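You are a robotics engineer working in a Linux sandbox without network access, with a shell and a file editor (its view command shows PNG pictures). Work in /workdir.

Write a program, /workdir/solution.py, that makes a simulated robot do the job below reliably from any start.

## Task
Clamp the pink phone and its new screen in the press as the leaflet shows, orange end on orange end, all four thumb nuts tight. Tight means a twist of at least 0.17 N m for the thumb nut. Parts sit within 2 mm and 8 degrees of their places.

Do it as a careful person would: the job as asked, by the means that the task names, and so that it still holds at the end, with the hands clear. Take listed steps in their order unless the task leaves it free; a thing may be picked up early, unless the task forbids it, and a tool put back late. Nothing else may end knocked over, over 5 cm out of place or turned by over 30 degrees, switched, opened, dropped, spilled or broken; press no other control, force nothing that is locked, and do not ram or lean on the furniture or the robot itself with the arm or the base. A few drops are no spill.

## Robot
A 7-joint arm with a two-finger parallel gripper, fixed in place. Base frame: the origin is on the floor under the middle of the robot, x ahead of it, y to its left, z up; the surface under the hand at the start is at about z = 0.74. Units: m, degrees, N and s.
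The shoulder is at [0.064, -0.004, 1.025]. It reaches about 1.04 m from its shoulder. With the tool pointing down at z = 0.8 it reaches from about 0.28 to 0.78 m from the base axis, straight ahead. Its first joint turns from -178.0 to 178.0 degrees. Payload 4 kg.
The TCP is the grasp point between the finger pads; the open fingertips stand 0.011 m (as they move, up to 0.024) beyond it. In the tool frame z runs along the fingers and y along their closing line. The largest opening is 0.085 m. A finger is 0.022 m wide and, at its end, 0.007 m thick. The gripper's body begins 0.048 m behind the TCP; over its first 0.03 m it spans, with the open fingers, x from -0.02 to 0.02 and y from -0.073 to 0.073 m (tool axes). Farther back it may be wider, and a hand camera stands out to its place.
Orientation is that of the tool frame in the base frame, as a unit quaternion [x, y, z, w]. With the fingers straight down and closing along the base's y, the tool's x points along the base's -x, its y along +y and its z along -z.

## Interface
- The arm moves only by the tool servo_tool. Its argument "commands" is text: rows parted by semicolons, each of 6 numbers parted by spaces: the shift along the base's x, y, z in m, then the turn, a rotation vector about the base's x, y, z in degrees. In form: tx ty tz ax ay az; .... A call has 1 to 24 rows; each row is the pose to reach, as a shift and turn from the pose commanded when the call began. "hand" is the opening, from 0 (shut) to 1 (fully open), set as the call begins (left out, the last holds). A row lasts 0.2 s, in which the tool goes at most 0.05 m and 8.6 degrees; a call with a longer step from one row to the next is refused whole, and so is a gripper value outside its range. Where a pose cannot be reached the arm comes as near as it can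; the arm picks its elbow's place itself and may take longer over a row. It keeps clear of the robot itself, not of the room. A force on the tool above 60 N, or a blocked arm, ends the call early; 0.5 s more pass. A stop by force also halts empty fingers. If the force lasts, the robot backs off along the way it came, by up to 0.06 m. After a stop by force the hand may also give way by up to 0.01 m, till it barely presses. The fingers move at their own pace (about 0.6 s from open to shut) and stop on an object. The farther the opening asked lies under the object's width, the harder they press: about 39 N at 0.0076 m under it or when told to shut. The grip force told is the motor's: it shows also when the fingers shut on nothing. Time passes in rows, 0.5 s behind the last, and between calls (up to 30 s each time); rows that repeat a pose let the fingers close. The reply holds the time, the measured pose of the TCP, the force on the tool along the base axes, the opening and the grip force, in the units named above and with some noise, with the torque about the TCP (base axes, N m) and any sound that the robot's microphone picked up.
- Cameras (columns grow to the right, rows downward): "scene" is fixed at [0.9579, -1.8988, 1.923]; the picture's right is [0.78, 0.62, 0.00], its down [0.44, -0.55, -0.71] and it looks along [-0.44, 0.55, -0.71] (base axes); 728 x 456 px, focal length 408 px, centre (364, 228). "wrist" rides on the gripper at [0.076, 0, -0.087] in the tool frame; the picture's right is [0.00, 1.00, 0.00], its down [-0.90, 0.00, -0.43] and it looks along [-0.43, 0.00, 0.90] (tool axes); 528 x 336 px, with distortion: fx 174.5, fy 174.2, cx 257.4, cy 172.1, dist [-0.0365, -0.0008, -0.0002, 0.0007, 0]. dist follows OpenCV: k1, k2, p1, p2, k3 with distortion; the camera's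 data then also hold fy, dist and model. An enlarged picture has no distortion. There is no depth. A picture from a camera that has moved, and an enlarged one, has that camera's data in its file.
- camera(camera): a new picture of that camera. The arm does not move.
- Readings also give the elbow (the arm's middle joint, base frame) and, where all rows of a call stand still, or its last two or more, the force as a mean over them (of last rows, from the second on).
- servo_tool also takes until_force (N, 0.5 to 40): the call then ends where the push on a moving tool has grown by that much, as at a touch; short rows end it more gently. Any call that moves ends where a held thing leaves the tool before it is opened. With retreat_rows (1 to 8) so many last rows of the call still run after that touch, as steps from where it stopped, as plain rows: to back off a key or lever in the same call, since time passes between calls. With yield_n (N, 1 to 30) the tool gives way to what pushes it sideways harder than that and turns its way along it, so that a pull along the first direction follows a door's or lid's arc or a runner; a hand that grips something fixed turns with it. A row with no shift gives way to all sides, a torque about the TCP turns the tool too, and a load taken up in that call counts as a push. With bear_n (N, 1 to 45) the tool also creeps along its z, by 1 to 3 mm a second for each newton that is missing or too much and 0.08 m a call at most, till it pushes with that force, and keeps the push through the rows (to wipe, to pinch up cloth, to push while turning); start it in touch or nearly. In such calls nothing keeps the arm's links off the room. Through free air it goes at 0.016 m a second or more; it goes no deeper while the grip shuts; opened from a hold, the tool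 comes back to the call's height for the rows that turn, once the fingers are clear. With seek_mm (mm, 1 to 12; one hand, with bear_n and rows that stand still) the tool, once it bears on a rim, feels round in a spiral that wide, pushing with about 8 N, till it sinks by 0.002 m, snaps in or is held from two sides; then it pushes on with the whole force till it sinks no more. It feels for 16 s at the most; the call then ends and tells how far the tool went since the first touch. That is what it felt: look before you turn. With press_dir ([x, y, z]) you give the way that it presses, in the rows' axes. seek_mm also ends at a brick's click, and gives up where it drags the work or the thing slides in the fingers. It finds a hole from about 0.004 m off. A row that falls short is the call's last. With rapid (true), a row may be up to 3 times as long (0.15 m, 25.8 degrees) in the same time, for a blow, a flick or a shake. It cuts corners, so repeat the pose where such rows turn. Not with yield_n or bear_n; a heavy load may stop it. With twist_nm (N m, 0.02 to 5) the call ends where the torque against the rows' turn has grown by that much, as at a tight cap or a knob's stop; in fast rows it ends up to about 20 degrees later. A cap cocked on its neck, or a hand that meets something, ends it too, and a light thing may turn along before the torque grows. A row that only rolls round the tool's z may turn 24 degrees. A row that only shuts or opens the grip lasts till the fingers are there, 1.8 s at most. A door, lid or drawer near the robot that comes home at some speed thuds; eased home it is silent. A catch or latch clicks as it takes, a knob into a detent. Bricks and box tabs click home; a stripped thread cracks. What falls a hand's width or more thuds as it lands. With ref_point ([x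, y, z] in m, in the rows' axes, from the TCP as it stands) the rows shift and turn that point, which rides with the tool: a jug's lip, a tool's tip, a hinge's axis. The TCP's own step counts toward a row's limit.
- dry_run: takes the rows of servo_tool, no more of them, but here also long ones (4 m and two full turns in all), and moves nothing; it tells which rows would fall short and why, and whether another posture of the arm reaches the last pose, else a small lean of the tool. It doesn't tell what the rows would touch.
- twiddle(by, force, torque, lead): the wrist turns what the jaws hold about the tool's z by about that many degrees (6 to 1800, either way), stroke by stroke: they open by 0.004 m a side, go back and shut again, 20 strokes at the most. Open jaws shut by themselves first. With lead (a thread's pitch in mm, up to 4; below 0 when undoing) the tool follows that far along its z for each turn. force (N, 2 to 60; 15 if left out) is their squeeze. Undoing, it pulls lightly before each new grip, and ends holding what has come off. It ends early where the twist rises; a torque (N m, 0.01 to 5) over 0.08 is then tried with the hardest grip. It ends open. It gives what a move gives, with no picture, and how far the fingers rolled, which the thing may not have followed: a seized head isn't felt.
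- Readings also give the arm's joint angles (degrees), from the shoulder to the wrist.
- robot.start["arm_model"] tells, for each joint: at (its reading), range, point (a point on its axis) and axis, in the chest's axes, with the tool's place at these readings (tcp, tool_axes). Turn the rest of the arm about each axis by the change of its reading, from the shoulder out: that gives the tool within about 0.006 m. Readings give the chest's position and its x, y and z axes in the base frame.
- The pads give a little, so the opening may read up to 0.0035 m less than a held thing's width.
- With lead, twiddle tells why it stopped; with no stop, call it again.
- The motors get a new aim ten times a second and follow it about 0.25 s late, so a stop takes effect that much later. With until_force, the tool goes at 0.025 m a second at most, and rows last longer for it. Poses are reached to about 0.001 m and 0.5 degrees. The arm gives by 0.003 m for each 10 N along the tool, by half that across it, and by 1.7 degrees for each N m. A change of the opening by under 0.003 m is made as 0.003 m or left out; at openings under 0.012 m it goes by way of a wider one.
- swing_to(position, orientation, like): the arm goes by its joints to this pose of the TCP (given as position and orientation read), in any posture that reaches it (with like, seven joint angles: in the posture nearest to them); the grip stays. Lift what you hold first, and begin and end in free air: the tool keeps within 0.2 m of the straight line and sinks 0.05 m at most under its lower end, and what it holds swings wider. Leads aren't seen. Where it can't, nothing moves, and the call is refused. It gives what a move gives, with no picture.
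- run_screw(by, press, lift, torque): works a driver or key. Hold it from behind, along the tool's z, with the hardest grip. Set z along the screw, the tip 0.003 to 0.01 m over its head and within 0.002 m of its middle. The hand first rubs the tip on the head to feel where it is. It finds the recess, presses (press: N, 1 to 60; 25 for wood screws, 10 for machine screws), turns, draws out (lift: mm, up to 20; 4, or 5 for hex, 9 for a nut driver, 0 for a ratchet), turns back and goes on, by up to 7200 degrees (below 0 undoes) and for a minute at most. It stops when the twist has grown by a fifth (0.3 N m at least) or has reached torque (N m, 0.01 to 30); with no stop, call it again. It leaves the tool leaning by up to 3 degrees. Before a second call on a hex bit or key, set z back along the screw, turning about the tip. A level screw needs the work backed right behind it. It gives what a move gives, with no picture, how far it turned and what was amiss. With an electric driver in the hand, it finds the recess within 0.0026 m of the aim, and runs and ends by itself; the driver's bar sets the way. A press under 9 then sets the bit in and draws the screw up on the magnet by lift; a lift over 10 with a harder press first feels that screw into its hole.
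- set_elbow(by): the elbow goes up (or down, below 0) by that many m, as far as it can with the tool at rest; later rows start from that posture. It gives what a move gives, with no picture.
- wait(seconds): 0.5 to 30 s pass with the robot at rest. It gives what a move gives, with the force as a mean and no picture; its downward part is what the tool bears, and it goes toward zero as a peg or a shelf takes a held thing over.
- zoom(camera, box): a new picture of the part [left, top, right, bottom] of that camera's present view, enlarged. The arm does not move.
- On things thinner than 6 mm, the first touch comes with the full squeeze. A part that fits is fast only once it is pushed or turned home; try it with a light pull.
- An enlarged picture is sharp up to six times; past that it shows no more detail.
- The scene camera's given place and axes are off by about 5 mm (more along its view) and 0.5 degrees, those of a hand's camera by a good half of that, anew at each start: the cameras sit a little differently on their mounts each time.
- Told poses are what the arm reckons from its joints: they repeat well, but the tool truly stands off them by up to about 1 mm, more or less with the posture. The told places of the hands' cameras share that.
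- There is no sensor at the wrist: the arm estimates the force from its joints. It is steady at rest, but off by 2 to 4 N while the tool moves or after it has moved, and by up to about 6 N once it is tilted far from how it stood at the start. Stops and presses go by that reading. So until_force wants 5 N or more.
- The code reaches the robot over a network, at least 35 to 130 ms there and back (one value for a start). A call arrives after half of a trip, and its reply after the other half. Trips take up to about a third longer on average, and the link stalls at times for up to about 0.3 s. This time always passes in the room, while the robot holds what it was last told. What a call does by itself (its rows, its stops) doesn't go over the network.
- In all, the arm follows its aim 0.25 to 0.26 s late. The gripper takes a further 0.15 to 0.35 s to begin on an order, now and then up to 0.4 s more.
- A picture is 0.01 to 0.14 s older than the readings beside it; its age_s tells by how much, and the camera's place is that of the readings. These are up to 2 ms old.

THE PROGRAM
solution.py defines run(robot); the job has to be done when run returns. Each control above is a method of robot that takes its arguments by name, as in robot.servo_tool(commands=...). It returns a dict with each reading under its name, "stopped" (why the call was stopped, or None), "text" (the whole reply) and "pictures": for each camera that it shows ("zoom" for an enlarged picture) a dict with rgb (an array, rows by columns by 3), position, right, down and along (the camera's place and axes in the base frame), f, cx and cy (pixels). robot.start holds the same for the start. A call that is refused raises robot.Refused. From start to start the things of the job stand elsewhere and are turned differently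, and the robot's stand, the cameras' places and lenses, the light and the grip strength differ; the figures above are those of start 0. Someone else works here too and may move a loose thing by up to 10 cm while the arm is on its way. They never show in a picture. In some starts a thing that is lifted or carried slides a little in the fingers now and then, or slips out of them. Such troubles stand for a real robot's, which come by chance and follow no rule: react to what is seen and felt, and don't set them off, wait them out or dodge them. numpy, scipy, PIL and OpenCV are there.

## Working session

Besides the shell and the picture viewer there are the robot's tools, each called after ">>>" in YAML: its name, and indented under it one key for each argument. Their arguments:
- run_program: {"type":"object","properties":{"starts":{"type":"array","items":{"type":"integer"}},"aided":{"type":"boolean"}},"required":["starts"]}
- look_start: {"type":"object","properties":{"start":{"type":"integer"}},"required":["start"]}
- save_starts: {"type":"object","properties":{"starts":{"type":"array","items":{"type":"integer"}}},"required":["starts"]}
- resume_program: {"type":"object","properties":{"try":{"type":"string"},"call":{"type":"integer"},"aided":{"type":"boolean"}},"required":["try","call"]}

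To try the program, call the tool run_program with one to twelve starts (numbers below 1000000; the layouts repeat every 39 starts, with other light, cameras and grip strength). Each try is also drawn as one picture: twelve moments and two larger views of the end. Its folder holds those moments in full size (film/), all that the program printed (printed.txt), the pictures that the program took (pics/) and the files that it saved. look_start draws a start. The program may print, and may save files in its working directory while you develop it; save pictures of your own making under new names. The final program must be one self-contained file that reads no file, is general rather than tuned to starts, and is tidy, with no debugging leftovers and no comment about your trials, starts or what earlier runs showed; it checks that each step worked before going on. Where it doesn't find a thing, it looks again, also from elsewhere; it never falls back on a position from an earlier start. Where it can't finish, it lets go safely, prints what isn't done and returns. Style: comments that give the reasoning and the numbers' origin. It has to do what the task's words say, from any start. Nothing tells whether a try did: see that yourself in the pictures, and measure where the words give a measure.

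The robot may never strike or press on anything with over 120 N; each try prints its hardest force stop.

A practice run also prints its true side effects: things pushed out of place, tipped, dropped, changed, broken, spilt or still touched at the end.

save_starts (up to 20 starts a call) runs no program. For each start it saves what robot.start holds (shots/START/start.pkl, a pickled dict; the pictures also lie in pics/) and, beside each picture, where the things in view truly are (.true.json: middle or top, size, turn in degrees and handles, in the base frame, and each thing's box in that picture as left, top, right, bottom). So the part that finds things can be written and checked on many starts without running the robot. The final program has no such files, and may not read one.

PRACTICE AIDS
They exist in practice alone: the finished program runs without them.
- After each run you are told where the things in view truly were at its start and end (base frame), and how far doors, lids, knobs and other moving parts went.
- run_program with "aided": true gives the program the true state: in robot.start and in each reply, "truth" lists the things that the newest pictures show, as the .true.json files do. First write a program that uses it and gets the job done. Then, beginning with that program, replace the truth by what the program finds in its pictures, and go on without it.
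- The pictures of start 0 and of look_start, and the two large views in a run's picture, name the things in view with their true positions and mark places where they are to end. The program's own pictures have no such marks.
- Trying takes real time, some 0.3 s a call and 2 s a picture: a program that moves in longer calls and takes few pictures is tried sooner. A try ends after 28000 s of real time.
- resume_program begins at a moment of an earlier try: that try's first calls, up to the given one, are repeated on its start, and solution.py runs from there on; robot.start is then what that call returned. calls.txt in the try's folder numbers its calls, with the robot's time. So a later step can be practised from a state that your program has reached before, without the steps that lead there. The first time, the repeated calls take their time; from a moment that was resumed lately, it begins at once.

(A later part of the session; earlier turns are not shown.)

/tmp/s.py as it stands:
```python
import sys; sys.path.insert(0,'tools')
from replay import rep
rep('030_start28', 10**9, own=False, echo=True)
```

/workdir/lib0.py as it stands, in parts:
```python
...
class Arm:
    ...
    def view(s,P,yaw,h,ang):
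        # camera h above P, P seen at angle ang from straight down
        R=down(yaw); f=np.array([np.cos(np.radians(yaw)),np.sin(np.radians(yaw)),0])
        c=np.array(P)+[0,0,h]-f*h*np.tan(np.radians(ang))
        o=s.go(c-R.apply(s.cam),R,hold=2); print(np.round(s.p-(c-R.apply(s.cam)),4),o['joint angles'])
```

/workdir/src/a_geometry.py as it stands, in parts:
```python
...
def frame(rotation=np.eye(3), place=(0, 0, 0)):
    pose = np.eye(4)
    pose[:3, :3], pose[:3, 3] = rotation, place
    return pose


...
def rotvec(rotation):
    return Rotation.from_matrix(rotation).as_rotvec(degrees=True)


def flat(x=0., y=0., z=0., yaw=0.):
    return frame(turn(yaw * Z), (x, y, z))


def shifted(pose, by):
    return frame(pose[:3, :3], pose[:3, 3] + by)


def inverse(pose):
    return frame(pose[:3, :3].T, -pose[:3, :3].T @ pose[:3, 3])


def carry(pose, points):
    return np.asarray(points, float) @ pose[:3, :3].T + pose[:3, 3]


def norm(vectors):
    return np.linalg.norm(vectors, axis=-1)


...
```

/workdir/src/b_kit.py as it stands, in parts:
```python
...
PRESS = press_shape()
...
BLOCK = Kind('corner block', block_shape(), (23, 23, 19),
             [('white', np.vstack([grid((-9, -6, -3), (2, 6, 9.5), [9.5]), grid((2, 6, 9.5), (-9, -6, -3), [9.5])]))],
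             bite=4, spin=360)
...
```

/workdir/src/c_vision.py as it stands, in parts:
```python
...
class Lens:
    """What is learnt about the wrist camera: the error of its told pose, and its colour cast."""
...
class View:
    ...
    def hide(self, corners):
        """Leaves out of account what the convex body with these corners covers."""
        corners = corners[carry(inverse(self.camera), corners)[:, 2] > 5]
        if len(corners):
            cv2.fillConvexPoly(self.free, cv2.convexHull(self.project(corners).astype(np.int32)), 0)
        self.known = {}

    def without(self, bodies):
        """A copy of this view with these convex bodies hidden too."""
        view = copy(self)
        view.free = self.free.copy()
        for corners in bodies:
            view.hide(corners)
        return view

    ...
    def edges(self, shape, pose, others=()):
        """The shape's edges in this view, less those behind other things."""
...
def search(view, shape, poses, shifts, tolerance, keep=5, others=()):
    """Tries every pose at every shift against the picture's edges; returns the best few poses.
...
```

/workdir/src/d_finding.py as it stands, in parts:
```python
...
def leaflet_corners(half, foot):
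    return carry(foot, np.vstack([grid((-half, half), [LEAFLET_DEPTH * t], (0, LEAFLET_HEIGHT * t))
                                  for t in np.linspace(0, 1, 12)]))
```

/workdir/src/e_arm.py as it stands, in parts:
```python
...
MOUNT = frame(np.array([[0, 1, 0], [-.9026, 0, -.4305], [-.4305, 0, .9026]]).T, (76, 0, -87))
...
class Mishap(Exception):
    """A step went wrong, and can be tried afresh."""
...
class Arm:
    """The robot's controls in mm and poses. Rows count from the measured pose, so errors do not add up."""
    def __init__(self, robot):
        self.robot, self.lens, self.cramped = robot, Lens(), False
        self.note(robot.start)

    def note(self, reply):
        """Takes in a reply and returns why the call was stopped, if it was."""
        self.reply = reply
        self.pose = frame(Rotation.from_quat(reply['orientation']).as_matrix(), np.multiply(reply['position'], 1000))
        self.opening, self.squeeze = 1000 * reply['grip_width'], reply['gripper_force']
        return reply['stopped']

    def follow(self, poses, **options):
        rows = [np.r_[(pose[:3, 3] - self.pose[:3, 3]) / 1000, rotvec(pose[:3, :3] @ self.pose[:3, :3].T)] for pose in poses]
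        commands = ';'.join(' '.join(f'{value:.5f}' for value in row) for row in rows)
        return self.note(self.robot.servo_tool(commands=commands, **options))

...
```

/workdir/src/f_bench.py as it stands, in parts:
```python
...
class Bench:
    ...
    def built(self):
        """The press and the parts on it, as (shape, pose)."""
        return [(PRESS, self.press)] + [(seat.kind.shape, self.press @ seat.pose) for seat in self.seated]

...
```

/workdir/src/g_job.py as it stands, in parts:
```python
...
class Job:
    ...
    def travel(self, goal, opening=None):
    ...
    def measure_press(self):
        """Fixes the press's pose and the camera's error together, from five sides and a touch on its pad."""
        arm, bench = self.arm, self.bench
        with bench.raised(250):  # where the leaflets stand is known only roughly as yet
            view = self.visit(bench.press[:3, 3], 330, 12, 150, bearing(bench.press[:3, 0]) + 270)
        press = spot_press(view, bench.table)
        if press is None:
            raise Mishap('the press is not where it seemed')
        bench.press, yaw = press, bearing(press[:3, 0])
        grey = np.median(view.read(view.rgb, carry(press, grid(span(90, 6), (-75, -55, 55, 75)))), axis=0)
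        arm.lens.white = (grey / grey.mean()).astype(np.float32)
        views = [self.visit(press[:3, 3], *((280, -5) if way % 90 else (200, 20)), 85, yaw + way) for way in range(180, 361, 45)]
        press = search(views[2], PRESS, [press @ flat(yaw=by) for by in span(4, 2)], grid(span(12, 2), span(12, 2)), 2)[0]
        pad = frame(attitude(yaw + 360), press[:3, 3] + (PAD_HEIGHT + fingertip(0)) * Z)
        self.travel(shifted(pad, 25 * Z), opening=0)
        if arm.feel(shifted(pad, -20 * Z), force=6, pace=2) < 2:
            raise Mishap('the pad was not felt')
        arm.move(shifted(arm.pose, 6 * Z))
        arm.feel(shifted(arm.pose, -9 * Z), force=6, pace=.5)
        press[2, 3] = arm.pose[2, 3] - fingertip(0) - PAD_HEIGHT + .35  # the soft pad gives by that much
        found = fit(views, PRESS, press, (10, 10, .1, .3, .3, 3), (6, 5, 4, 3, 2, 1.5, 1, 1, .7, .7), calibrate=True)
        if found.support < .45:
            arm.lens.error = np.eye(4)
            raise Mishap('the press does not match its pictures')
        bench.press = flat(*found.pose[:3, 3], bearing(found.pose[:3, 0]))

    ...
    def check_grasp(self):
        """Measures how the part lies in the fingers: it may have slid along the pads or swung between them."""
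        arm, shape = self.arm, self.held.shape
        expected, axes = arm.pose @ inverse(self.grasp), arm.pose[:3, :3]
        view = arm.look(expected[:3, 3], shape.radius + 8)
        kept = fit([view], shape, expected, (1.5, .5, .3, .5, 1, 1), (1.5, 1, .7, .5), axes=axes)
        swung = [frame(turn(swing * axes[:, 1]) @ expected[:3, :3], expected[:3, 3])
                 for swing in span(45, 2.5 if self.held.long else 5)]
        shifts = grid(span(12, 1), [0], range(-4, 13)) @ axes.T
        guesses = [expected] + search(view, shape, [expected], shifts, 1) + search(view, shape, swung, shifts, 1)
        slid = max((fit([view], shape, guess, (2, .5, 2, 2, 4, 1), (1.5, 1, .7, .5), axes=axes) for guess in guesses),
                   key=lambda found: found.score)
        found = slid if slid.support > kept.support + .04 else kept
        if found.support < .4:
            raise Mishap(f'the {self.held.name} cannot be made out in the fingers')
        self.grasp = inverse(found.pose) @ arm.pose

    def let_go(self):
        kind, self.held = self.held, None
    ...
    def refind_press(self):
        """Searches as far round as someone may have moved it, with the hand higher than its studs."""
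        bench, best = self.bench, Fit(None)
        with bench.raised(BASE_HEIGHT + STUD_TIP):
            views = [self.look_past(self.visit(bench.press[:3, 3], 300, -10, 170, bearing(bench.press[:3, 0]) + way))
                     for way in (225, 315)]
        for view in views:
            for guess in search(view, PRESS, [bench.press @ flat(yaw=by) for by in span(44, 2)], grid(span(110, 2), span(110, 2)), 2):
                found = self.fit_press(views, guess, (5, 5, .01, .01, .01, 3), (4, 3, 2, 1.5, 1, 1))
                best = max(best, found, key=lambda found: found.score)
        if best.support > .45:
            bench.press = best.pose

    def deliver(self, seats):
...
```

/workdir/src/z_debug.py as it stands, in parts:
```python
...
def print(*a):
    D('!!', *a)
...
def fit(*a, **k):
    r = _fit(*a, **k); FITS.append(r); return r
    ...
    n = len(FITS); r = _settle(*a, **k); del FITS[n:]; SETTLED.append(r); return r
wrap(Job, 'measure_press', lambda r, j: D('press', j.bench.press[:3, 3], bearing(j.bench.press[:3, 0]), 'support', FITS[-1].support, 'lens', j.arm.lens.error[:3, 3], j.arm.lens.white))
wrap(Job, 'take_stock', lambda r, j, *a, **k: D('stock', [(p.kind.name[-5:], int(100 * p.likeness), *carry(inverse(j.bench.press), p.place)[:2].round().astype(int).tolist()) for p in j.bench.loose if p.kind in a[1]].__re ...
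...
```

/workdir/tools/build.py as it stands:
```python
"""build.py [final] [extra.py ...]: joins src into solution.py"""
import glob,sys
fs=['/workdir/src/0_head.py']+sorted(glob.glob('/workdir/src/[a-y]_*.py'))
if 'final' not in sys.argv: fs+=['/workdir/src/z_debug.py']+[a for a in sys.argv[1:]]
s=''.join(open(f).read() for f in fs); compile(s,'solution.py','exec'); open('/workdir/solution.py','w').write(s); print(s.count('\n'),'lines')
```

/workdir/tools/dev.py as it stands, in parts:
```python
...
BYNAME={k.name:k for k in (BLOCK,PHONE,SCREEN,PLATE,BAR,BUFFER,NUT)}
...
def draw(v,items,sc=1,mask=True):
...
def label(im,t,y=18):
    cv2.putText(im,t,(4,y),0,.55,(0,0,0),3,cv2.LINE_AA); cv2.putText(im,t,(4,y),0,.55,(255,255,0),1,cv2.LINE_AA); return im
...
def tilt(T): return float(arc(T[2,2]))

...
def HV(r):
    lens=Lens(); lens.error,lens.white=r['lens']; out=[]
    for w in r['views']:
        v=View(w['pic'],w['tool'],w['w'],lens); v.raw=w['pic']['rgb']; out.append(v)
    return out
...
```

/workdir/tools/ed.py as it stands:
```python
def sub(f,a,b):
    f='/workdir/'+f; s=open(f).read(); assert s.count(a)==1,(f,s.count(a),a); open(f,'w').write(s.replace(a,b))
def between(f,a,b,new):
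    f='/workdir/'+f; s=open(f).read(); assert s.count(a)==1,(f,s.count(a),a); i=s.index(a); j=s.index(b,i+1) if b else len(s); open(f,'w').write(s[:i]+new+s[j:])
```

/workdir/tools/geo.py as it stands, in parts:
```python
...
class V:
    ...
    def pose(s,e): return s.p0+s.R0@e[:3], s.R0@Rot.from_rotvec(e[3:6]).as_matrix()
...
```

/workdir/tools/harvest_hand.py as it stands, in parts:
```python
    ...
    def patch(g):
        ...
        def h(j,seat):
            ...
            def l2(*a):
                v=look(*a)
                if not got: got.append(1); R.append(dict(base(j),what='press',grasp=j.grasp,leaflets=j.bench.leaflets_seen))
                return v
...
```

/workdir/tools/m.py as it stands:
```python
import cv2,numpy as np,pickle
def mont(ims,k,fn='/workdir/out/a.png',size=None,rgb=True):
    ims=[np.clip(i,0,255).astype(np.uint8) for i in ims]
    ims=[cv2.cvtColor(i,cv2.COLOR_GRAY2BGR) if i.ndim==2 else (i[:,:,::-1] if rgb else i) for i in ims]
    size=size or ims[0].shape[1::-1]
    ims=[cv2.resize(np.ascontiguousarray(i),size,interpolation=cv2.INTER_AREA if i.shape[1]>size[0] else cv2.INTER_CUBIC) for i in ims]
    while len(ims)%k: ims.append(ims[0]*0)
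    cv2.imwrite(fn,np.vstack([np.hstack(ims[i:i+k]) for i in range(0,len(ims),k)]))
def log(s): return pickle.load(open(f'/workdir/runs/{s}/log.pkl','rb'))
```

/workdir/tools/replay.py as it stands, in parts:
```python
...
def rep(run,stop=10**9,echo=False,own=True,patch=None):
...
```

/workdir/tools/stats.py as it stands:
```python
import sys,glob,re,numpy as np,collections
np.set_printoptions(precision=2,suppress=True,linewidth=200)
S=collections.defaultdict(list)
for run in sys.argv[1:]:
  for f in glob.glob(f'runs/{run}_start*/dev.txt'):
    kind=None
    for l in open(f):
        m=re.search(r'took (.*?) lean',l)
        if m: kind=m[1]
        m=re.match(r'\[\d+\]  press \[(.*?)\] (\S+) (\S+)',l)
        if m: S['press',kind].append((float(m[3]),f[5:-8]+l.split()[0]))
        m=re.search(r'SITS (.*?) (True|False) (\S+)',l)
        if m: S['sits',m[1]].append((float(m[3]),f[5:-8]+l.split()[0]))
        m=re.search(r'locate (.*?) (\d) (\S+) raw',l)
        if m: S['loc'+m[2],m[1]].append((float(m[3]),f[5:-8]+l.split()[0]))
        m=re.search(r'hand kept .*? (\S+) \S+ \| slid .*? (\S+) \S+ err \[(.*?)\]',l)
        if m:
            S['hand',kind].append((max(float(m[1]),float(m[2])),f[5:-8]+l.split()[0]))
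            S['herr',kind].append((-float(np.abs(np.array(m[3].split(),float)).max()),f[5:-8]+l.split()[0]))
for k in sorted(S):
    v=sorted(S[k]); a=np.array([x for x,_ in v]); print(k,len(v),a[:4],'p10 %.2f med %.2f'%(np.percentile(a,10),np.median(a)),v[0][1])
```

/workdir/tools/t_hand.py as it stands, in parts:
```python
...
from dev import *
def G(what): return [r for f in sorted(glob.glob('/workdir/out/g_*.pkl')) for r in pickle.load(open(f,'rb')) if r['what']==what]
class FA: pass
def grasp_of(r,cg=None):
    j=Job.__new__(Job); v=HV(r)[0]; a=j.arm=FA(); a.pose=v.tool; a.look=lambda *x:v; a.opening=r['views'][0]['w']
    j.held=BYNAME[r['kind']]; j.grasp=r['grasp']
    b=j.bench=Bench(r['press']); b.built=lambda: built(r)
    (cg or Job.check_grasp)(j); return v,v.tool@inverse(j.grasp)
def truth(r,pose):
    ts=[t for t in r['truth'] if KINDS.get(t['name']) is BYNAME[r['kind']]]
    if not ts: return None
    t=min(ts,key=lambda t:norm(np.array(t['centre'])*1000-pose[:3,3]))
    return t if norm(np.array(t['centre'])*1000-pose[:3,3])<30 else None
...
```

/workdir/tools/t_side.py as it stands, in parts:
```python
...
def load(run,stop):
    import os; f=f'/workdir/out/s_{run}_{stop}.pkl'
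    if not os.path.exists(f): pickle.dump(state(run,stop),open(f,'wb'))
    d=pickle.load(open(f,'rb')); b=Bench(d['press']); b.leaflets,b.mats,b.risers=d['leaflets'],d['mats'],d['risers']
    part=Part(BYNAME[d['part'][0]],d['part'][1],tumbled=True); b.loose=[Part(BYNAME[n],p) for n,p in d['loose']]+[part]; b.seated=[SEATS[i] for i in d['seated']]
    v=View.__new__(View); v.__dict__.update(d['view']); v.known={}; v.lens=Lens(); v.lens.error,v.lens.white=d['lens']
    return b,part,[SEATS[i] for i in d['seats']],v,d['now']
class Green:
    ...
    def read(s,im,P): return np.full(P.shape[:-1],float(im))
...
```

```bash
cd /workdir && cat > /tmp/a.py <<'E'
import sys; sys.path.insert(0,'/workdir/tools')
from dev import *
def cam(p): return frame(Rotation.from_matrix(np.c_[p['right'],p['down'],p['along']]).as_matrix(),np.multiply(p['position'],1000))
def pos(o): return frame(Rotation.from_quat(o['orientation']).as_matrix(),np.multiply(o['position'],1000))
for f in sorted(glob.glob('/workdir/runs/03[12]_start*/log.pkl')):
    L=pickle.load(open(f,'rb')); P=pos(L[0][2]); D=[];R=[];W=[]; d0=cam(L[0][2]['pictures']['wrist'])[:3,3]-(P@MOUNT)[:3,3]
    for n,(name,kw,o) in enumerate(L):
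        if isinstance(o,str): continue
        if 'position' in o: P=pos(o); last=name
        if name=='zoom':
            C=cam(o['pictures']['zoom']); D.append(C[:3,3]-P[:3,3]); R.append(P[:3,:3]); W.append(rotvec(C[:3,:3]@(P@MOUNT)[:3,:3].T))
    D=np.array(D);R=np.array(R); A=np.concatenate([R,np.tile(np.eye(3),(len(R),1,1))],2).reshape(-1,6)
    x=np.linalg.lstsq(A,D.ravel(),rcond=None)[0]; res=(D.ravel()-A@x).reshape(-1,3)
    print(f[14:-8],'mount',x[:3],'bias',x[3:],'res sd',res.std(0),'d0',d0,'rot',np.mean(W,0),np.std(W,0))
E
python3 /tmp/a.py
```

```text
031_start28 mount [ 76.32  -0.02 -86.72] bias [0.89 0.3  0.6 ] res sd [0.2  0.18 0.16] d0 [0.53 0.25 0.05] rot [ 0.04 -0.01  0.  ] [0.04 0.06 0.05]
032_start29 mount [ 76.3   -0.   -86.95] bias [0.81 0.03 0.32] res sd [0.2  0.21 0.22] d0 [ 0.3  -0.05  0.4 ] rot [-0.07 -0.12 -0.04] [0.05 0.04 0.04]
032_start30 mount [ 76.31  -0.01 -86.86] bias [ 0.34 -0.59  0.31] res sd [0.17 0.2  0.15] d0 [ 0.07 -0.5   0.15] rot [0.06 0.01 0.05] [0.04 0.04 0.05]
032_start31 mount [ 76.33  -0.02 -86.72] bias [-0.36  0.61  0.46] res sd [0.19 0.2  0.19] d0 [-0.6  0.5  0.1] rot [-0.01 -0.08 -0.01] [0.04 0.05 0.05]
032_start32 mount [ 76.35  -0.04 -86.69] bias [-0.87  0.3   0.68] res sd [0.17 0.16 0.19] d0 [-1.2  0.4  0.4] rot [-0.03 -0.06  0.08] [0.05 0.05 0.05]
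032_start34 mount [ 76.3   -0.01 -86.84] bias [ 0.74 -0.31  0.47] res sd [0.17 0.22 0.26] d0 [ 0.4 -0.5  0.2] rot [ 0.   -0.07 -0.03] [0.07 0.05 0.04]
032_start35 mount [ 76.35  -0.   -86.8 ] bias [-0.49  0.73  0.5 ] res sd [0.16 0.17 0.2 ] d0 [-0.9  0.7  0.4] rot [ 0.03 -0.03  0.  ] [0.04 0.05 0.04]
032_start36 mount [ 76.31   0.02 -86.66] bias [-0.51 -0.96  0.8 ] res sd [0.21 0.18 0.18] d0 [-1.03 -1.03  0.25] rot [-0.03  0.01 -0.01] [0.05 0.05 0.04]
032_start37 mount [ 76.33   0.02 -86.74] bias [-0.19  1.04  0.69] res sd [0.17 0.17 0.19] d0 [-0.6  0.9  0.7] rot [-0.02  0.02 -0.11] [0.05 0.05 0.05]
032_start38 mount [ 76.28   0.06 -86.48] bias [-0.86 -0.4   0.91] res sd [0.18 0.19 0.19] d0 [-1.2  -0.42  0.2 ] rot [ 0.16 -0.03  0.02] [0.04 0.05 0.04]
```

```bash
cd /workdir
cat > /tmp/a.py <<'E'
import sys; sys.path.insert(0,'/workdir/tools')
from t_hand import *
R=G('hand'); by={}
for r in R: by.setdefault(r['run'],[]).append(r)
def told(r):
    p=r['views'][0]['pic']; return np.multiply(p['position'],1000)
B={}
for run,rs in by.items():
    b=np.mean([told(r)-carry(r['views'][0]['tool'],(76.3,0,-87.2)) for r in rs],0)*(1,1,0); B[run]=b
pickle.dump(B,open('/workdir/out/bias.pkl','wb'))
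for fix in (0,1):
    Y={}
    for r in R:
        if BYNAME[r['kind']] is BLOCK: continue
        T=shifted(r['views'][0]['tool'],fix*B[r['run']]); part=r['views'][0]['tool']@inverse(r['after'])
        Y.setdefault(r['run'],[]).append((inverse(T)@part)[1,3])
    print(fix,'all sd %.2f'%np.std(np.concatenate(list(Y.values()))),'max %.2f'%np.abs(np.concatenate(list(Y.values()))).max(),'means',np.array([np.mean(y) for y in Y.values()]),'within %.2f'%np.mean([np.std(y) for y in Y.values()]))
E
python3 /tmp/a.py; for s in 28 32 35; do grep -B3 "taken anew" runs/03[12]_start$s/dev.txt | cut -c1-170; done
```

```text
0 all sd 0.71 max 1.53 means [ 0.11 -0.19 -0.55 -0.08  0.56  0.69 -0.37 -0.66  0.4  -0.3  -0.23  0.64  0.25  0.12 -0.19 -0.28  0.3  -0.57  0.68 -0.31 -0.23] within 0.56
1 all sd 0.23 max 1.25 means [ 0.08  0.22 -0.07  0.06  0.08  0.04  0.04 -0.1   0.3   0.06 -0.    0.11  0.19 -0.18  0.04  0.2  -0.11 -0.09  0.06 -0.08 -0.09] within 0.19
[300]  locate thumb nut 1 0.90 raw z 1.59 tilt 1.22 err [0.9 0.4 0.2] tilt 0/0
[302]  locate thumb nut 2 0.84 raw z 0.80 tilt 1.41 err [0.9 0.4 0.2] tilt 0/0
[305]  took thumb nut lean 15 pitch 15 [-0.73 -0.   21.91] 24.00 17.40 [17 75 -2 26 -3 64 23]
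[309] !! A step has failed: the thumb nut has to be taken anew.
[302]  locate thumb nut 1 0.86 raw z 1.93 tilt 2.62 err [0.1 0.2 0.2] tilt 0/3
[304]  locate thumb nut 2 0.71 raw z 0.95 tilt 2.79 err [-0.5  0.3  0.2] tilt 0/3
[307]  took thumb nut lean 0 pitch 0 [-3.71  0.   19.89] 23.70 19.00 [ 24  53  14  79 -15  50 -46]
[311] !! A step has failed: the thumb nut has to be taken anew.
[329]  locate thumb nut 2 0.81 raw z 0.13 tilt 1.35 err [-0.7  0.5 -0.1] tilt 0/0
[331]  locate thumb nut 2 0.86 raw z 0.61 tilt 1.31 err [-0.8  0.4 -0.1] tilt 0/0
[334]  took thumb nut lean 5 pitch 5 [ 0.14  0.   19.49] 23.60 19.30 [15 73 -2 30 -1 73 29]
[338] !! A step has failed: the thumb nut has to be taken anew.
```

```bash
cd /workdir && python3 - <<'E'
exec(open('tools/ed.py').read())
sub('src/e_arm.py', '''        self.robot, self.lens, self.cramped = robot, Lens(), False
''', '''        self.robot, self.lens, self.bias, self.cramped = robot, Lens(), np.zeros(3), False
''')
sub('src/e_arm.py', '''        self.pose = frame(Rotation.from_quat(reply['orientation']).as_matrix(), np.multiply(reply['position'], 1000))
''', '''        place = np.multiply(reply['position'], 1000) + self.bias
        self.pose = frame(Rotation.from_quat(reply['orientation']).as_matrix(), place)
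''')
sub('src/e_arm.py', '''    def follow(self, poses, **options):
''', '''    def align(self, views):
        """Finds the constant offset of the tool's readings from the camera's, by views with several headings.

        Their difference is the mount, which turns with the tool, plus that offset, which does not.
        """
        terms = np.vstack([np.c_[view.tool[:3, :3], X, Y] for view in views])
        differences = np.concatenate([(view.told - view.tool)[:3, 3] for view in views])
        self.bias[:2] += np.linalg.lstsq(terms, differences, rcond=None)[0][3:]
        self.note(self.reply)

    def follow(self, poses, **options):
''')
sub('src/g_job.py', '''        press = search(views[2], PRESS''', '''        arm.align(views)
        press = search(views[2], PRESS''')
sub('src/z_debug.py', "'lens', j.arm.lens.error[:3, 3],", "'bias', j.arm.bias, 'lens', j.arm.lens.error[:3, 3],")
sub('tools/t_hand.py', '''def G(what): return [r for f in sorted(glob.glob('/workdir/out/g_*.pkl')) for r in pickle.load(open(f,'rb')) if r['what']==what]''',
'''def G(what):
    R=[r for f in sorted(glob.glob('/workdir/out/g_*.pkl')) for r in pickle.load(open(f,'rb')) if r['what']==what]
    B=pickle.load(open('/workdir/out/bias.pkl','rb'))
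    for r in R:
        b=B.get(r['run'],0*X); T=r['views'][0]['tool']; r['views'][0]['tool']=shifted(T,b)
        if what=='press': r['grasp']=r['grasp']@inverse(T)@shifted(T,b)
    return R''')
sub('tools/t_hand.py', '''    for r in R:
        x=r['views'][0]['tool']@inverse(r['grasp']); t=truth(r,x)''', '''    for r in R*(len(sys.argv)>1):
        x=r['views'][0]['tool']@inverse(r['grasp']); t=truth(r,x)''')
E
python3 tools/build.py; python3 - <<'E'
import sys; sys.path.insert(0,'tools')
from replay import rep
for s in (36,37,28): rep(('032_start%d' if s!=28 else '031_start%d')%s, 22, own=False, echo=True)
E
python3 tools/t_hand.py
```

```text
1832 lines
[21] press [435.06 321.19 754.41] -45.11 support 0.70 bias [-0.37 -0.89  0.  ] lens [-3.31  0.26  3.05] [1.01 1.02 0.97]
cpu 2 mishaps 0 []
cpu 1 mishaps 0 []
[21] press [471.37 357.59 754.25] -44.80 support 0.75 bias [0.87 0.37 0.  ] lens [-0.68 -1.49  5.1 ] [0.97 1.02 1.01]
cpu 2 mishaps 0 []
020_start5 190 clamp bar err [-0.4  0.1  0. ] tilt 0/4 true slide [ 0.4  0.  -0.1] exp tilt 0
032_start32 235 buffer err [ 0.8 -0.9 -2.2] tilt 1/1 true slide [-0.2  1.   0.5] exp tilt 0
032_start36 59 corner block err [-4.8 -0.2  2.2] tilt 0/12 true slide [ 5.3  0.8 -2.3] exp tilt 0
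032_start36 66 corner block err [-4.1 -0.4 -1.4] tilt 14/12 true slide [ 4.8  1.1 -2.4] exp tilt 0
356 mean [ 0.08 -0.03 -0.42  0.01] sd [0.8  0.74 0.49 0.8 ] 0.16 s each
```

```bash
cd /workdir && cat > /tmp/a.py <<'E'
import sys; sys.path.insert(0,'/workdir/tools')
from t_hand import *
import dev
F=[]; f0=dev.fit
def f(*a,**k): r=f0(*a,**k); F.append(r); return r
dev.fit=f
for r in G('hand'):
    F.clear(); v,p=grasp_of(r); k=BYNAME[r['kind']]; kept=F[0]; slid=max(F[1:],key=lambda x:x.score); t=truth(r,p)
    d=norm(carry(kept.pose,k.skin)-carry(slid.pose,k.skin)).max()
    if d>1.6 and t and slid.support>kept.support+.02:
        e=lambda x:'%s t%.0f'%(((x.pose[:3,3]-np.array(t['centre'])*1000)@v.tool[:3,:3]).round(1),tilt(x.pose))
        print(r['run'][4:],r['n'],r['kind'][-5:],'d %.1f sup %.2f %.2f'%(d,kept.support,slid.support),e(kept),e(slid),'true',t['tilt'])
E
python3 /tmp/a.py
```

```text
start1 169 p bar d 1.8 sup 0.89 0.91 [-1.3 -0.7  0.2] t1 [-0.9 -0.7 -0.8] t1 true 1
start10 86 block d 6.3 sup 0.29 0.93 [-1.7 -1.  -5.6] t1 [ 0.3 -1.1 -0.5] t3 true 3
start10 155 plate d 7.4 sup 0.43 0.89 [ 0.4  0.2 -6.8] t0 [-0.3 -1.4 -0.4] t0 true 0
start10 270 b nut d 6.7 sup 0.28 0.93 [-2.7 -0.8 -7.3] t0 [-0.7 -0.8 -1. ] t0 true 0
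start33 137 creen d 1.6 sup 0.76 0.85 [ 1.7 -0.2 -0.1] t1 [ 0.5 -0.3 -0. ] t1 true 1
start4 286 b nut d 1.8 sup 0.54 0.90 [ 0.9  0.8 -0.3] t0 [ 1.2  0.5 -0.7] t7 true 8
start5 346 b nut d 1.8 sup 0.67 0.92 [-0.6 -0.7 -0.1] t1 [-0.  -0.9 -0.9] t5 true 5
start6 85 block d 2.7 sup 0.50 0.81 [-1.3  1.1 -0.9] t1 [-1.1  1.1 -1.3] t7 true 7
start8 150 creen d 2.3 sup 0.79 0.86 [ 2.3 -0.9 -0.6] t1 [ 0.5 -0.8 -0.2] t1 true 0
start8 181 plate d 2.0 sup 0.67 0.77 [ 1.7 -0.  -1.2] t0 [ 0.1 -0.1 -1. ] t0 true 0
start28 185 p bar d 2.7 sup 0.77 0.86 [ 1.4  0.7 -1.4] t1 [0.7 0.7 0.1] t0 true 1
start29 151 plate d 4.4 sup 0.62 0.88 [ 0.8  0.3 -3.5] t2 [ 0.4 -0.7 -0.3] t1 true 0
start34 153 plate d 2.4 sup 0.64 0.80 [ 2.5 -0.7  0.1] t1 [ 0.6 -0.7  0.3] t1 true 1
start35 52 block d 2.9 sup 0.16 0.77 [ 3.8  0.4 -0.2] t0 [ 1.1  0.4 -1. ] t0 true 0
start36 66 block d 8.0 sup 0.47 0.75 [-4.9 -0.2  2.2] t3 [-4.1 -0.4 -1.4] t14 true 12
start36 152 phone d 3.2 sup 0.61 0.88 [-0.4 -0.6 -2.4] t2 [-0.4 -0.3 -0.9] t0 true 0
start36 374 b nut d 3.4 sup 0.09 0.92 [0.4 1.4 2.6] t0 [-0.3  0.3 -0.5] t0 true 0
start37 121 phone d 1.8 sup 0.69 0.88 [ 2.5 -0.3 -0.3] t0 [ 0.8 -0.3 -0.5] t0 true 0
```

```bash
cd /workdir && cat > /tmp/a.py <<'E'
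import sys; sys.path.insert(0,'/workdir/tools')
from t_hand import *
out=[]
for r in G('press'):
    v=HV(r)[0]; k=BYNAME[r['kind']]
    for l in r['leaflets']: v.hide(leaflet_corners(*l))
    v=v.without([carry(v.tool@inverse(r['grasp']),k.skin)]); o=built(r)[1:]
    f=fit([v],PRESS,r['press'],(1,1,.2,.01,.01,.3),(2,1.2,.8,.7),o)
    n=v.edges(PRESS,f.pose,o)[2].sum()
    g=fit([v],PRESS,r['press']@flat(4,3),(1,1,.2,.01,.01,.3),(2,1.2,.8,.7),o)
    out.append((f.support,r['run'],r['n'],r['kind'],n,g.support,norm((f.pose-r['press'])[:2,3]),label(draw(v,[(PRESS,f.pose,o)]),'%.2f'%f.support) if f.support<.52 else None))
out.sort(key=lambda x:x[0])
for x in out[:6]: print('%.2f %s %d %s len %.0f wrong %.2f off %.2f'%x[:7])
A=np.array([[x[0],x[4],x[5],x[6]] for x in out]); print(np.percentile(A,[0,5,50,95,100],axis=0))
mont([x[-1] for x in out[:4]],2,size=(600,382))
E
python3 /tmp/a.py
```

```text
0.38 032_start36 368 thumb nut len 246 wrong 0.11 off 0.38
0.47 020_start8 101 corner block len 446 wrong 0.09 off 0.37
0.47 032_start38 137 screen len 489 wrong 0.20 off 0.28
0.47 032_start36 432 thumb nut len 155 wrong 0.11 off 0.26
0.50 032_start38 120 phone len 493 wrong 0.17 off 0.58
0.50 020_start4 136 screen len 493 wrong 0.16 off 0.08
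[[   0.38  142.53    0.08    0.  ]
 [   0.59  208.72    0.14    0.08]
 [   0.77  454.4     0.21    0.26]
 [   0.89  917.9     0.35    0.53]
 [   0.92 1055.96    0.61    0.9 ]]
```

View /workdir/out/a.png

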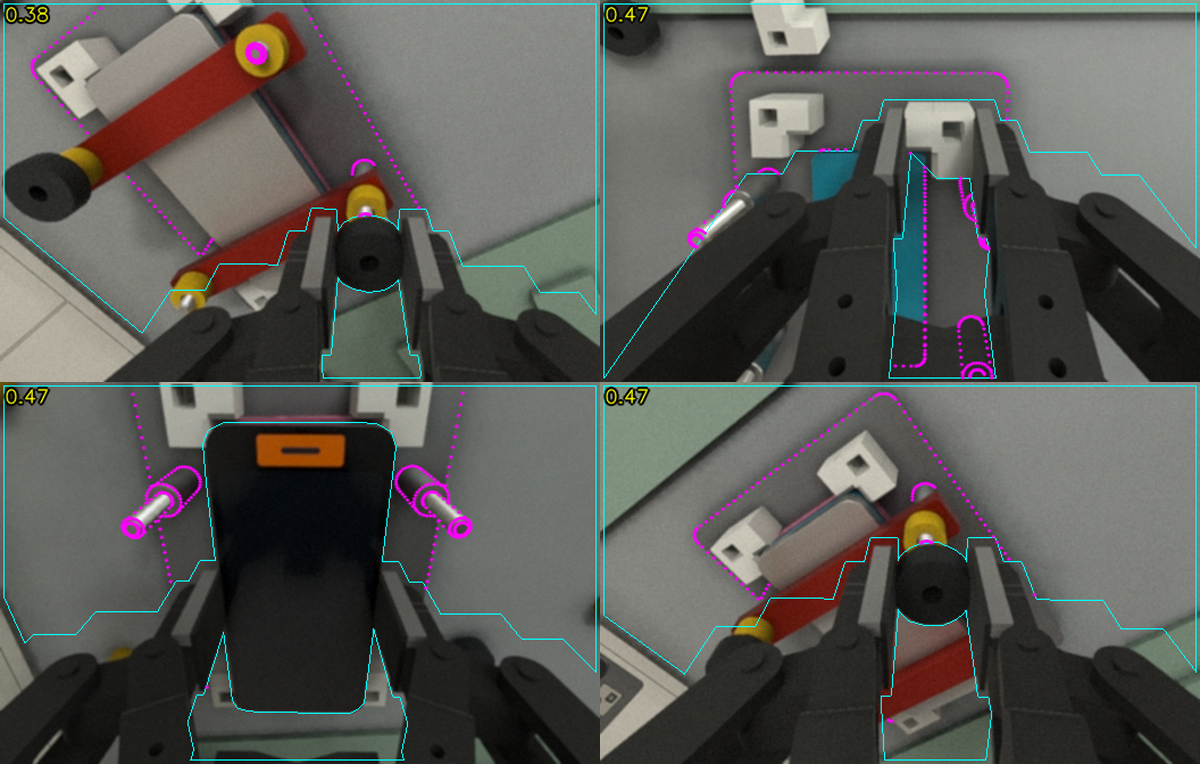

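```bash
cd /workdir && python3 - <<'E'
exec(open('tools/ed.py').read())
sub('src/g_job.py', '''        if found.support < .4:
            self.refind_press()
            raise Mishap('the press was not where it had been')
        return found.pose
''', '''        if found.support > .35:
            return found.pose
        here = self.arm.pose
        press = self.refind_press()  # grey on grey may show that little, so it need not have moved
        if abs(carry(press, 80 * np.eye(3)) - carry(bench.press, 80 * np.eye(3))).max() > 1.5:
            bench.press = press
            raise Mishap('the press has been moved')
        self.travel(here)
        return bench.press
''')
sub('src/g_job.py', '''        if best.support > .45:
            bench.press = best.pose
''', '''        if best.support < .4:
            raise Mishap('the press is not in sight')
        return best.pose
''')
sub('src/g_job.py', '''        found = slid if slid.support > kept.support + .04 else kept
''', '''        # A faint edge may make a wrong pose seem a little better; a true slide shows plainly, the more the longer it is.
        slide = norm(carry(slid.pose, self.held.skin) - carry(kept.pose, self.held.skin)).max()
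        found = slid if slid.support > kept.support + np.clip(.02 * slide, .03, .15) else kept
''')
E
python3 tools/build.py; python3 tools/t_hand.py; cat src/d_finding.py
```

```text
1840 lines
020_start5 190 clamp bar err [-0.4  0.1  0. ] tilt 0/4 true slide [ 0.4  0.  -0.1] exp tilt 0
032_start32 235 buffer err [ 0.8 -0.9 -2.2] tilt 1/1 true slide [-0.2  1.   0.5] exp tilt 0
032_start36 59 corner block err [-4.8 -0.2  2.2] tilt 0/12 true slide [ 5.3  0.8 -2.3] exp tilt 0
032_start36 66 corner block err [-4.1 -0.4 -1.4] tilt 14/12 true slide [ 4.8  1.1 -2.4] exp tilt 0
356 mean [ 0.1  -0.03 -0.45  0.02] sd [0.8  0.74 0.5  0.8 ] 0.14 s each


# ---------------------------------------------------------------- finding things

def painted(view, kind, pose):
    """The share of the part's marks that have their colour (of the worst colour)."""
    eye = carry(inverse(pose), view.camera[:3, 3])
    shares = []
    for colour, points in kind.paint:
        if not kind.long:  # small parts may lie any way up, so their whole near side is read
            points = kind.skin[kind.shape.distance(kind.skin + 2 * unit(eye - kind.skin)) > .8] * .8
        points = carry(pose, points)
        points = points[view.shows(points)]
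        shares.append(view.read(view.colour(colour), points).mean() if len(points) else .5)
    return min(shares)


def attitudes(kind, tumbled=False):
    """The ways a part may lie: flat, leaning on something or, after a fall, on any side."""
    if kind.long:
        return [turn(yaw * Z) for yaw in range(0, 180, 4)]
    leans = [np.eye(3)] + [turn(lean * turn(way * Z) @ X) for lean, ways in ((15, 6), (32, 12))
                           for way in np.arange(ways) * 360 / ways]
    if kind.spin == 0:
        return leans + [turn(lean * turn(way * Z) @ X) for lean in range(50, 181, 16) if tumbled for way in range(0, 360, 15)]
    sides = [turn(lean * axis) for axis in (X, Y) for lean in (-115, -90, -65, 65, 90, 115)] \
        + [turn(180 * X), turn(90 * unit(X - Y))]
    return [turn(yaw * Z) @ lean for lean in (leans + sides if tumbled else leans) for yaw in range(0, 360, 10)]


def settle(views, kind, poses, doubt, others=(), axes=np.eye(3), reaches=(2.5, 1.5, 1, .7, .5)):
    """Fits the part from each first guess and returns the best fit whose colours are right."""
    best = Fit(poses[0] if len(poses) else None)
    for pose in poses:
        found = fit(views, kind.shape, pose, doubt, reaches, others, axes)
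        if found.score > best.score:
            # A long part's outline does not tell its ends apart; its orange tab does.
            ends = [found.pose, found.pose @ flat(yaw=180)][:1 + kind.long]
            shares = [np.mean([painted(view, kind, end) for view in views]) for end in ends]
            if max(shares) > .4:
                best = Fit(ends[int(np.argmax(shares))], found.support, found.score)
    return best


def tilted(pose, rolls, pitches, yaws):
    return [pose @ frame(turn(angles)) for angles in grid(rolls, pitches, yaws)]


def close_fit(views, kind, near, tumbled=False, others=()):
    """The pose of a part whose middle is within some 8 mm of that of the pose `near`."""
    if kind.long:
        poses = tilted(near, span(12 * tumbled, 6), span(8 * tumbled, 4), span(8, 2))
        doubt = (5, 5, 5) + ((8, 8, 3) if tumbled else (1, 1, 3))
    else:
        poses, doubt = [frame(way, near[:3, 3]) for way in attitudes(kind, tumbled)], (5, 5, 4, 12, 12, 12)
    shifts, guesses = grid(span(8, 1.3), span(8, 1.3), span(6 * tumbled, 6)), [near] * tumbled
    for view in views:
        guesses += search(view, kind.shape, poses, shifts, 1.3, 8 // len(views) + 2)
    return settle(views, kind, guesses, doubt, others)


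def plan_view(view, image, level, step):
    """An image of this view as seen from straight above on the plane z = level, and its cells' places."""
    eye = view.camera[:3, 3]
    height, width = view.free.shape
    rays = np.c_[(grid((0, width), (0, height))[:, :2] - view.centre) / view.focal, np.ones(4)] @ view.camera[:3, :3].T
    corners = eye + rays * ((level - eye[2]) / np.minimum(rays[:, 2:], -.5))
    xs, ys = (np.arange(low, high, step) for low, high in zip(corners.min(0)[:2], corners.max(0)[:2]))
    places = grid(xs, ys, [level]).reshape(len(xs), len(ys), 3)
    return view.read(image, places), places


def disc_mean(image, inner, outer):
    reach = np.arange(-int(outer), int(outer) + 1)
    radius = np.hypot(reach[:, None], reach)
    kernel = ((radius >= inner) & (radius <= outer)).astype(np.float32)
    return cv2.filter2D(image.astype(np.float32), -1, kernel / kernel.sum())


def spot_small(view, kind, table):
    """Patches of the part's colour and size that stand out from what is round them, with how well they do."""
    step, radius, eye = 1.5, kind.size[0] / 2, view.camera[:3, 3]
    level = table + 2 + kind.size[2] * .7
    mask, places = plan_view(view, view.colour(kind.paint[0][0]), level, step)
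    seen = view.shows(places)
    if kind is not BUFFER:
        # Black and white are told against the surroundings: the arm's own shadow lies over the bench.
        value = view.read((view.rgb / view.lens.white).mean(2), places)
        value[~seen] = np.median(value[seen])
        around = cv2.medianBlur(np.clip(value, 0, 255).astype(np.uint8), 41) + 1.
        mask = mask * (value > 1.13 * around if kind is BLOCK else value < .68 * around)
    mask = mask * seen
    merit = disc_mean(mask, 0, .9 * radius / step) - disc_mean(mask, (radius + 5) / step, (radius + 12) / step)
    merit *= disc_mean(seen, 0, (radius + 2) / step) > .95
    patches = []
    while merit.max() > .35 and len(patches) < 8:
        place = places[np.unravel_index(merit.argmax(), merit.shape)]
        patches.append((merit.max(), place + (place - eye) * .2 * kind.size[2] / (eye[2] - level)))
        merit[norm(places - place) < 1.6 * radius] = 0
    return patches


def spot_long(view, kind, level):
    """Outlines of the part's size at about this height, tried wherever its main colour fills enough of the ground."""
    colour = kind.paint[-1 if kind is PHONE else 0][0]
    mask, places = plan_view(view, view.colour(colour) & view.free, level, 3)
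    if kind is PHONE:  # its middle is mixed, but lies 50 mm from its orange tab
        likely = disc_mean(mask, 13, 20) > .01
    else:
        likely = disc_mean(mask, 0, .4 * kind.size[1] / 3) > .5
    if not likely.any():
        return []
    shifts = places[likely]
    middle = shifts.mean(0)
    return search(view, kind.shape, [frame(way, middle) for way in attitudes(kind)], shifts - middle, 2.5, 6)


def spot(view, kind, table):
    """What looks like a part of this kind in a wide view, as (likeness from 0 to 1, pose)."""
    seen, eye = [], view.camera[:3, 3]
    if kind.long:
        for pose in spot_long(view, kind, table + RISER_HEIGHT + kind.size[2] / 2 - 3):
            found = settle([view], kind, [pose], (5, 5, 4, 2, 2, 4), reaches=(4, 3, 2, 1.5))
            whole = view.shows(carry(found.pose, kind.skin)).mean()
            seen.append((found.support * whole * painted(view, kind, found.pose) ** .5, found.pose))
        return seen
    for merit, place in spot_small(view, kind, table):
        poses = [frame(way, place) for way in attitudes(kind)[:36]]
        guesses = search(view, kind.shape, poses, grid(span(4.5, 1.5), span(4.5, 1.5)), 1.5, 2)
        found = settle([view], kind, guesses, (3, 3, 2, 10, 10, 12), reaches=(3, 2, 1.5))
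        # The fit is surer of the place, the patch of the height: slide along the line of sight.
        middle = eye + (found.pose[:3, 3] - eye) * (place[2] - eye[2]) / (found.pose[2, 3] - eye[2])
        seen.append((found.support * min(1, merit / .7) ** .5, frame(found.pose[:3, :3], middle)))
    return seen


def spot_fallen(view, kind, table, solids):
    """The same for a part that may lie any way up, on the bench or on these solids."""
    seen, eye = [], view.camera[:3, 3]

    def clearance(points):
        return np.min([shape.distance(carry(inverse(pose), points)) for shape, pose in solids], axis=0)

    if kind.long:
        shifts, rolls = grid(span(15, 2.5), span(15, 2.5), span(8, 8)), span(90 if kind is BAR else 45, 15)
        leads = [(1, search(view, kind.shape, tilted(pose, rolls, span(32, 8), span(6, 3)), shifts, 2, 3))
                 for rise in range(5, 66, 15) for pose in spot_long(view, kind, table + rise)[:3]]
    else:
        leads = []
        for merit, place in spot_small(view, kind, table):
            sight = np.arange(0, 73, 8)[:, None] * (eye - place) / (eye - place)[2]
            gaps = clearance(place + sight)
            sight = sight[(gaps > 0) & ((sight[:, 2] < 9) | (gaps < 15))]
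            shifts = (sight[:, None] + grid(span(6, 1.5), span(6, 1.5))).reshape(-1, 3)
            poses = [frame(way, place) for way in attitudes(kind, tumbled=True)]
            if len(shifts):
                leads.append((merit, search(view, kind.shape, poses, shifts, 1.5, 6)))
    for merit, guesses in leads:
        found = settle([view], kind, guesses, (4, 4, 4, 10, 10, 10), solids, reaches=(3, 2, 1.5))
        skin = carry(found.pose, kind.skin)
        # It neither floats nor lies inside anything, but for the error of a height judged by its size.
        gap, height = clearance(skin).min(), skin[:, 2].min() - table
        if found.support and min(gap, height) > -9 and min(gap, height - RISER_HEIGHT) < 12:
            shown = (view.edges(kind.shape, found.pose, solids)[2].sum()
                     / kind.shape.seen_from(carry(inverse(found.pose), eye))[2].sum())
            share = min(shown * 1.1, merit / .6, painted(view, kind, found.pose) / .7, 1)
            seen.append((found.support * share ** .5, found.pose))
    return seen


def spot_mats(view, table):
    """Places on the green boards with nothing within 28 mm."""
    plain, places = plan_view(view, view.colour('green') & view.free & (view.busy() < 4), table + BOARD_HEIGHT, 4)
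    return places[::2, ::2][disc_mean(plain, 0, 7)[::2, ::2] > .97]


def spot_press(view, table):
    """The empty press, by its teal pad: a whole rectangle of the right size. None if there is none."""
    mask, places = plan_view(view, view.colour('teal') & view.free, table + BASE_HEIGHT + PAD_HEIGHT, 2)
    for contour in cv2.findContours(mask, cv2.RETR_EXTERNAL, cv2.CHAIN_APPROX_NONE)[0]:
        points = places[contour[:, 0, 1], contour[:, 0, 0], :2].astype(np.float32)
        middle, (length, width), yaw = cv2.minAreaRect(points)
        if length < width:
            length, width, yaw = width, length, yaw + 90
        pose = flat(*middle, table + BASE_HEIGHT, yaw)
        if (abs(length - 100) < 16 and abs(width - 48) < 12 and cv2.contourArea(points) > .7 * length * width
                and view.shows(carry(pose, grid((-62, 62), (-36, 36)))).all()):
            return pose if pose[:2, 1] @ pose[:2, 3] > 0 else pose @ flat(yaw=180)
    return None


def spot_leaflets(views, press):
    """The leaflets behind the work, as (half width, pose of the middle of the foot).

    They stand loose, so the hand has to miss them. A foot is a long straight line with bright
    paper behind it and darker bench before it; lines printed on the paper lie further back.
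    """
    ws, us, lines = span(800, 2), np.arange(110, 240, 2), []
    for yaw in span(8, .5):
        line = press @ flat(z=-BASE_HEIGHT, yaw=yaw)
        places = carry(line, grid(ws, us)).reshape(len(ws), len(us), 3)
        votes, looks = np.zeros((2, len(ws), len(us)), np.float32)
        for view in views:
            layers = np.dstack([view.rgb[..., 0], view.colour('white'), view.colour('green'), view.free])
            paper, bench, nearer = (view.read(layers, places + by * line[:3, 1]) for by in (3.5, -3.5, -11))
            shown = paper[..., 3] * nearer[..., 3]
            brighter = paper[..., 0] > 1.13 * np.maximum(bench[..., 0], nearer[..., 0])
            votes += shown * brighter * paper[..., 1] * (1 - nearer[..., 2])
            looks += shown
        lines.append((line, (votes > .4 * looks).astype(np.float32)))
    leaflets = []
    while True:
        fill = np.array([cv2.blur(foot, (3, 61), borderType=cv2.BORDER_CONSTANT) for _, foot in lines])
        longer = np.array([cv2.blur(foot, (3, 201), borderType=cv2.BORDER_CONSTANT) for _, foot in lines])
        if fill.max() < .6:
            return leaflets
        k, i, j = np.unravel_index(((fill >= .6) * (fill + longer + 2 - us / 150)).argmax(), fill.shape)
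        line, foot = lines[k]
        # A small part in front of the foot may break the line for up to 40 mm.
        run = cv2.morphologyEx(cv2.morphologyEx(foot[:, j:j + 1], cv2.MORPH_OPEN, np.ones((9, 1))),
                               cv2.MORPH_CLOSE, np.ones((21, 1)))[:, 0] > 0
        run[max(0, i - 10):i + 11] = True
        pieces = np.cumsum(~run)
        low, high = ws[run & (pieces == pieces[i])][[0, -1]]
        leaflets.append(((high - low) / 2 + 1, line @ flat((low + high) / 2, us[j])))
        for _, foot in lines:
            foot[(ws > low - 80) & (ws < high + 80)] = 0


def leaflet_body(half, foot):
    """A tilted box that holds the whole wedge, as (shape, pose)."""
    slope, length = np.degrees(np.arctan2(LEAFLET_HEIGHT, LEAFLET_DEPTH)), np.hypot(LEAFLET_HEIGHT, LEAFLET_DEPTH)
    return Shape([(0, 0, 0, half, length / 2, 85, 0)]), foot @ frame(turn(slope * X)) @ flat(0, length / 2, -85)


def leaflet_corners(half, foot):
    return carry(foot, np.vstack([grid((-half, half), [LEAFLET_DEPTH * t], (0, LEAFLET_HEIGHT * t))
                                  for t in np.linspace(0, 1, 12)]))
```

```bash
cd /workdir && python3 - <<'E'
import sys; sys.path.insert(0,'tools')
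from replay import rep
import numpy as np
def patch(g):
    J=g['Job']; f=J.refind_press
    def h(j):
        b=j.bench.press; n=len(g['FITS']); f(j); print(np.round((g['inverse'](b)@j.bench.press)[:3,3],2),[(round(x.support,2),round(x.score)) for x in g['FITS'][n:]])
    J.refind_press=h
rep('032_start36',374,patch=patch)
E
cat tools/chaos.py
```

```text
[-0.29  0.07 -0.  ] [(np.float64(0.64), 90), (np.float64(0.64), 92), (np.float64(0.64), 92), (np.float64(0.64), 92), (np.float64(0.26), -94), (np.float64(0.4), -22), (np.float64(0.64), 92), (np.float64(0.28), -81), (np.float64(0.21), -117), (np.float64(0.4), -25)]
# chaos: drop parts on/near the press now and then
import zlib
_deliver=Job.deliver; DROPS={}
def deliver(j,seats):
    k=j.held; n=len(j.bench.seated)
    if 'rng' not in DROPS:
        DROPS['rng']=rng=np.random.default_rng(zlib.crc32(repr(SPY.start['position']).encode())+SEED)
        DROPS['at']={int(rng.integers(0,4)),int(rng.integers(4,7)),int(rng.integers(7,9)),int(rng.integers(9,13)),int(rng.integers(13,17))}
    if n in DROPS['at']:
        DROPS['at'].remove(n); rng=DROPS['rng']
        _,seat,tool=j.bench.seating(seats,j.grasp,j.arm.pose)
        if seat is not None:
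            pts=np.vstack([hand_points(round(k.size[1]+9)),carry(inverse(j.grasp),k.skin)])
            way=line(j.arm.pose,tool,4); T=way[int(rng.uniform(.15,.97)*len(way))]
            T=shifted(T,Z*max(0,j.bench.table+rng.uniform(36,60)-carry(T,pts)[:,2].min()))
            while j.bench.gap(carry(T,pts))<8: T=shifted(T,3*Z)
            j.travel(T); j.arm.grip(k.size[1]+9); SPY.wait(seconds=1); raise Mishap('CHAOS drop '+k.name)
    return _deliver(j,seats)
Job.deliver=deliver
SEED=0
```

```bash
cd /workdir && sed -i 's/if best.support < .4:/if best.support < .45:/' src/g_job.py && sed -i 's/^SEED=0/SEED=1/' tools/chaos.py && python3 tools/build.py tools/chaos.py && python3 /tmp/s.py 2>&1 | tail -2 | cut -c1-200
```

```text
1860 lines
[42] stock [(creen,97,-201,-27),(block,92,-72,-137),(block,89,88,-179),(block,86,237,-99),(block,80,312,103),(plate,98,-191,67),(phone,98,-209,-122),(bnut,95,299,173),(bnut,95,25,121),(bnut,94,208,-50
cpu 14 mishaps 0 []
```

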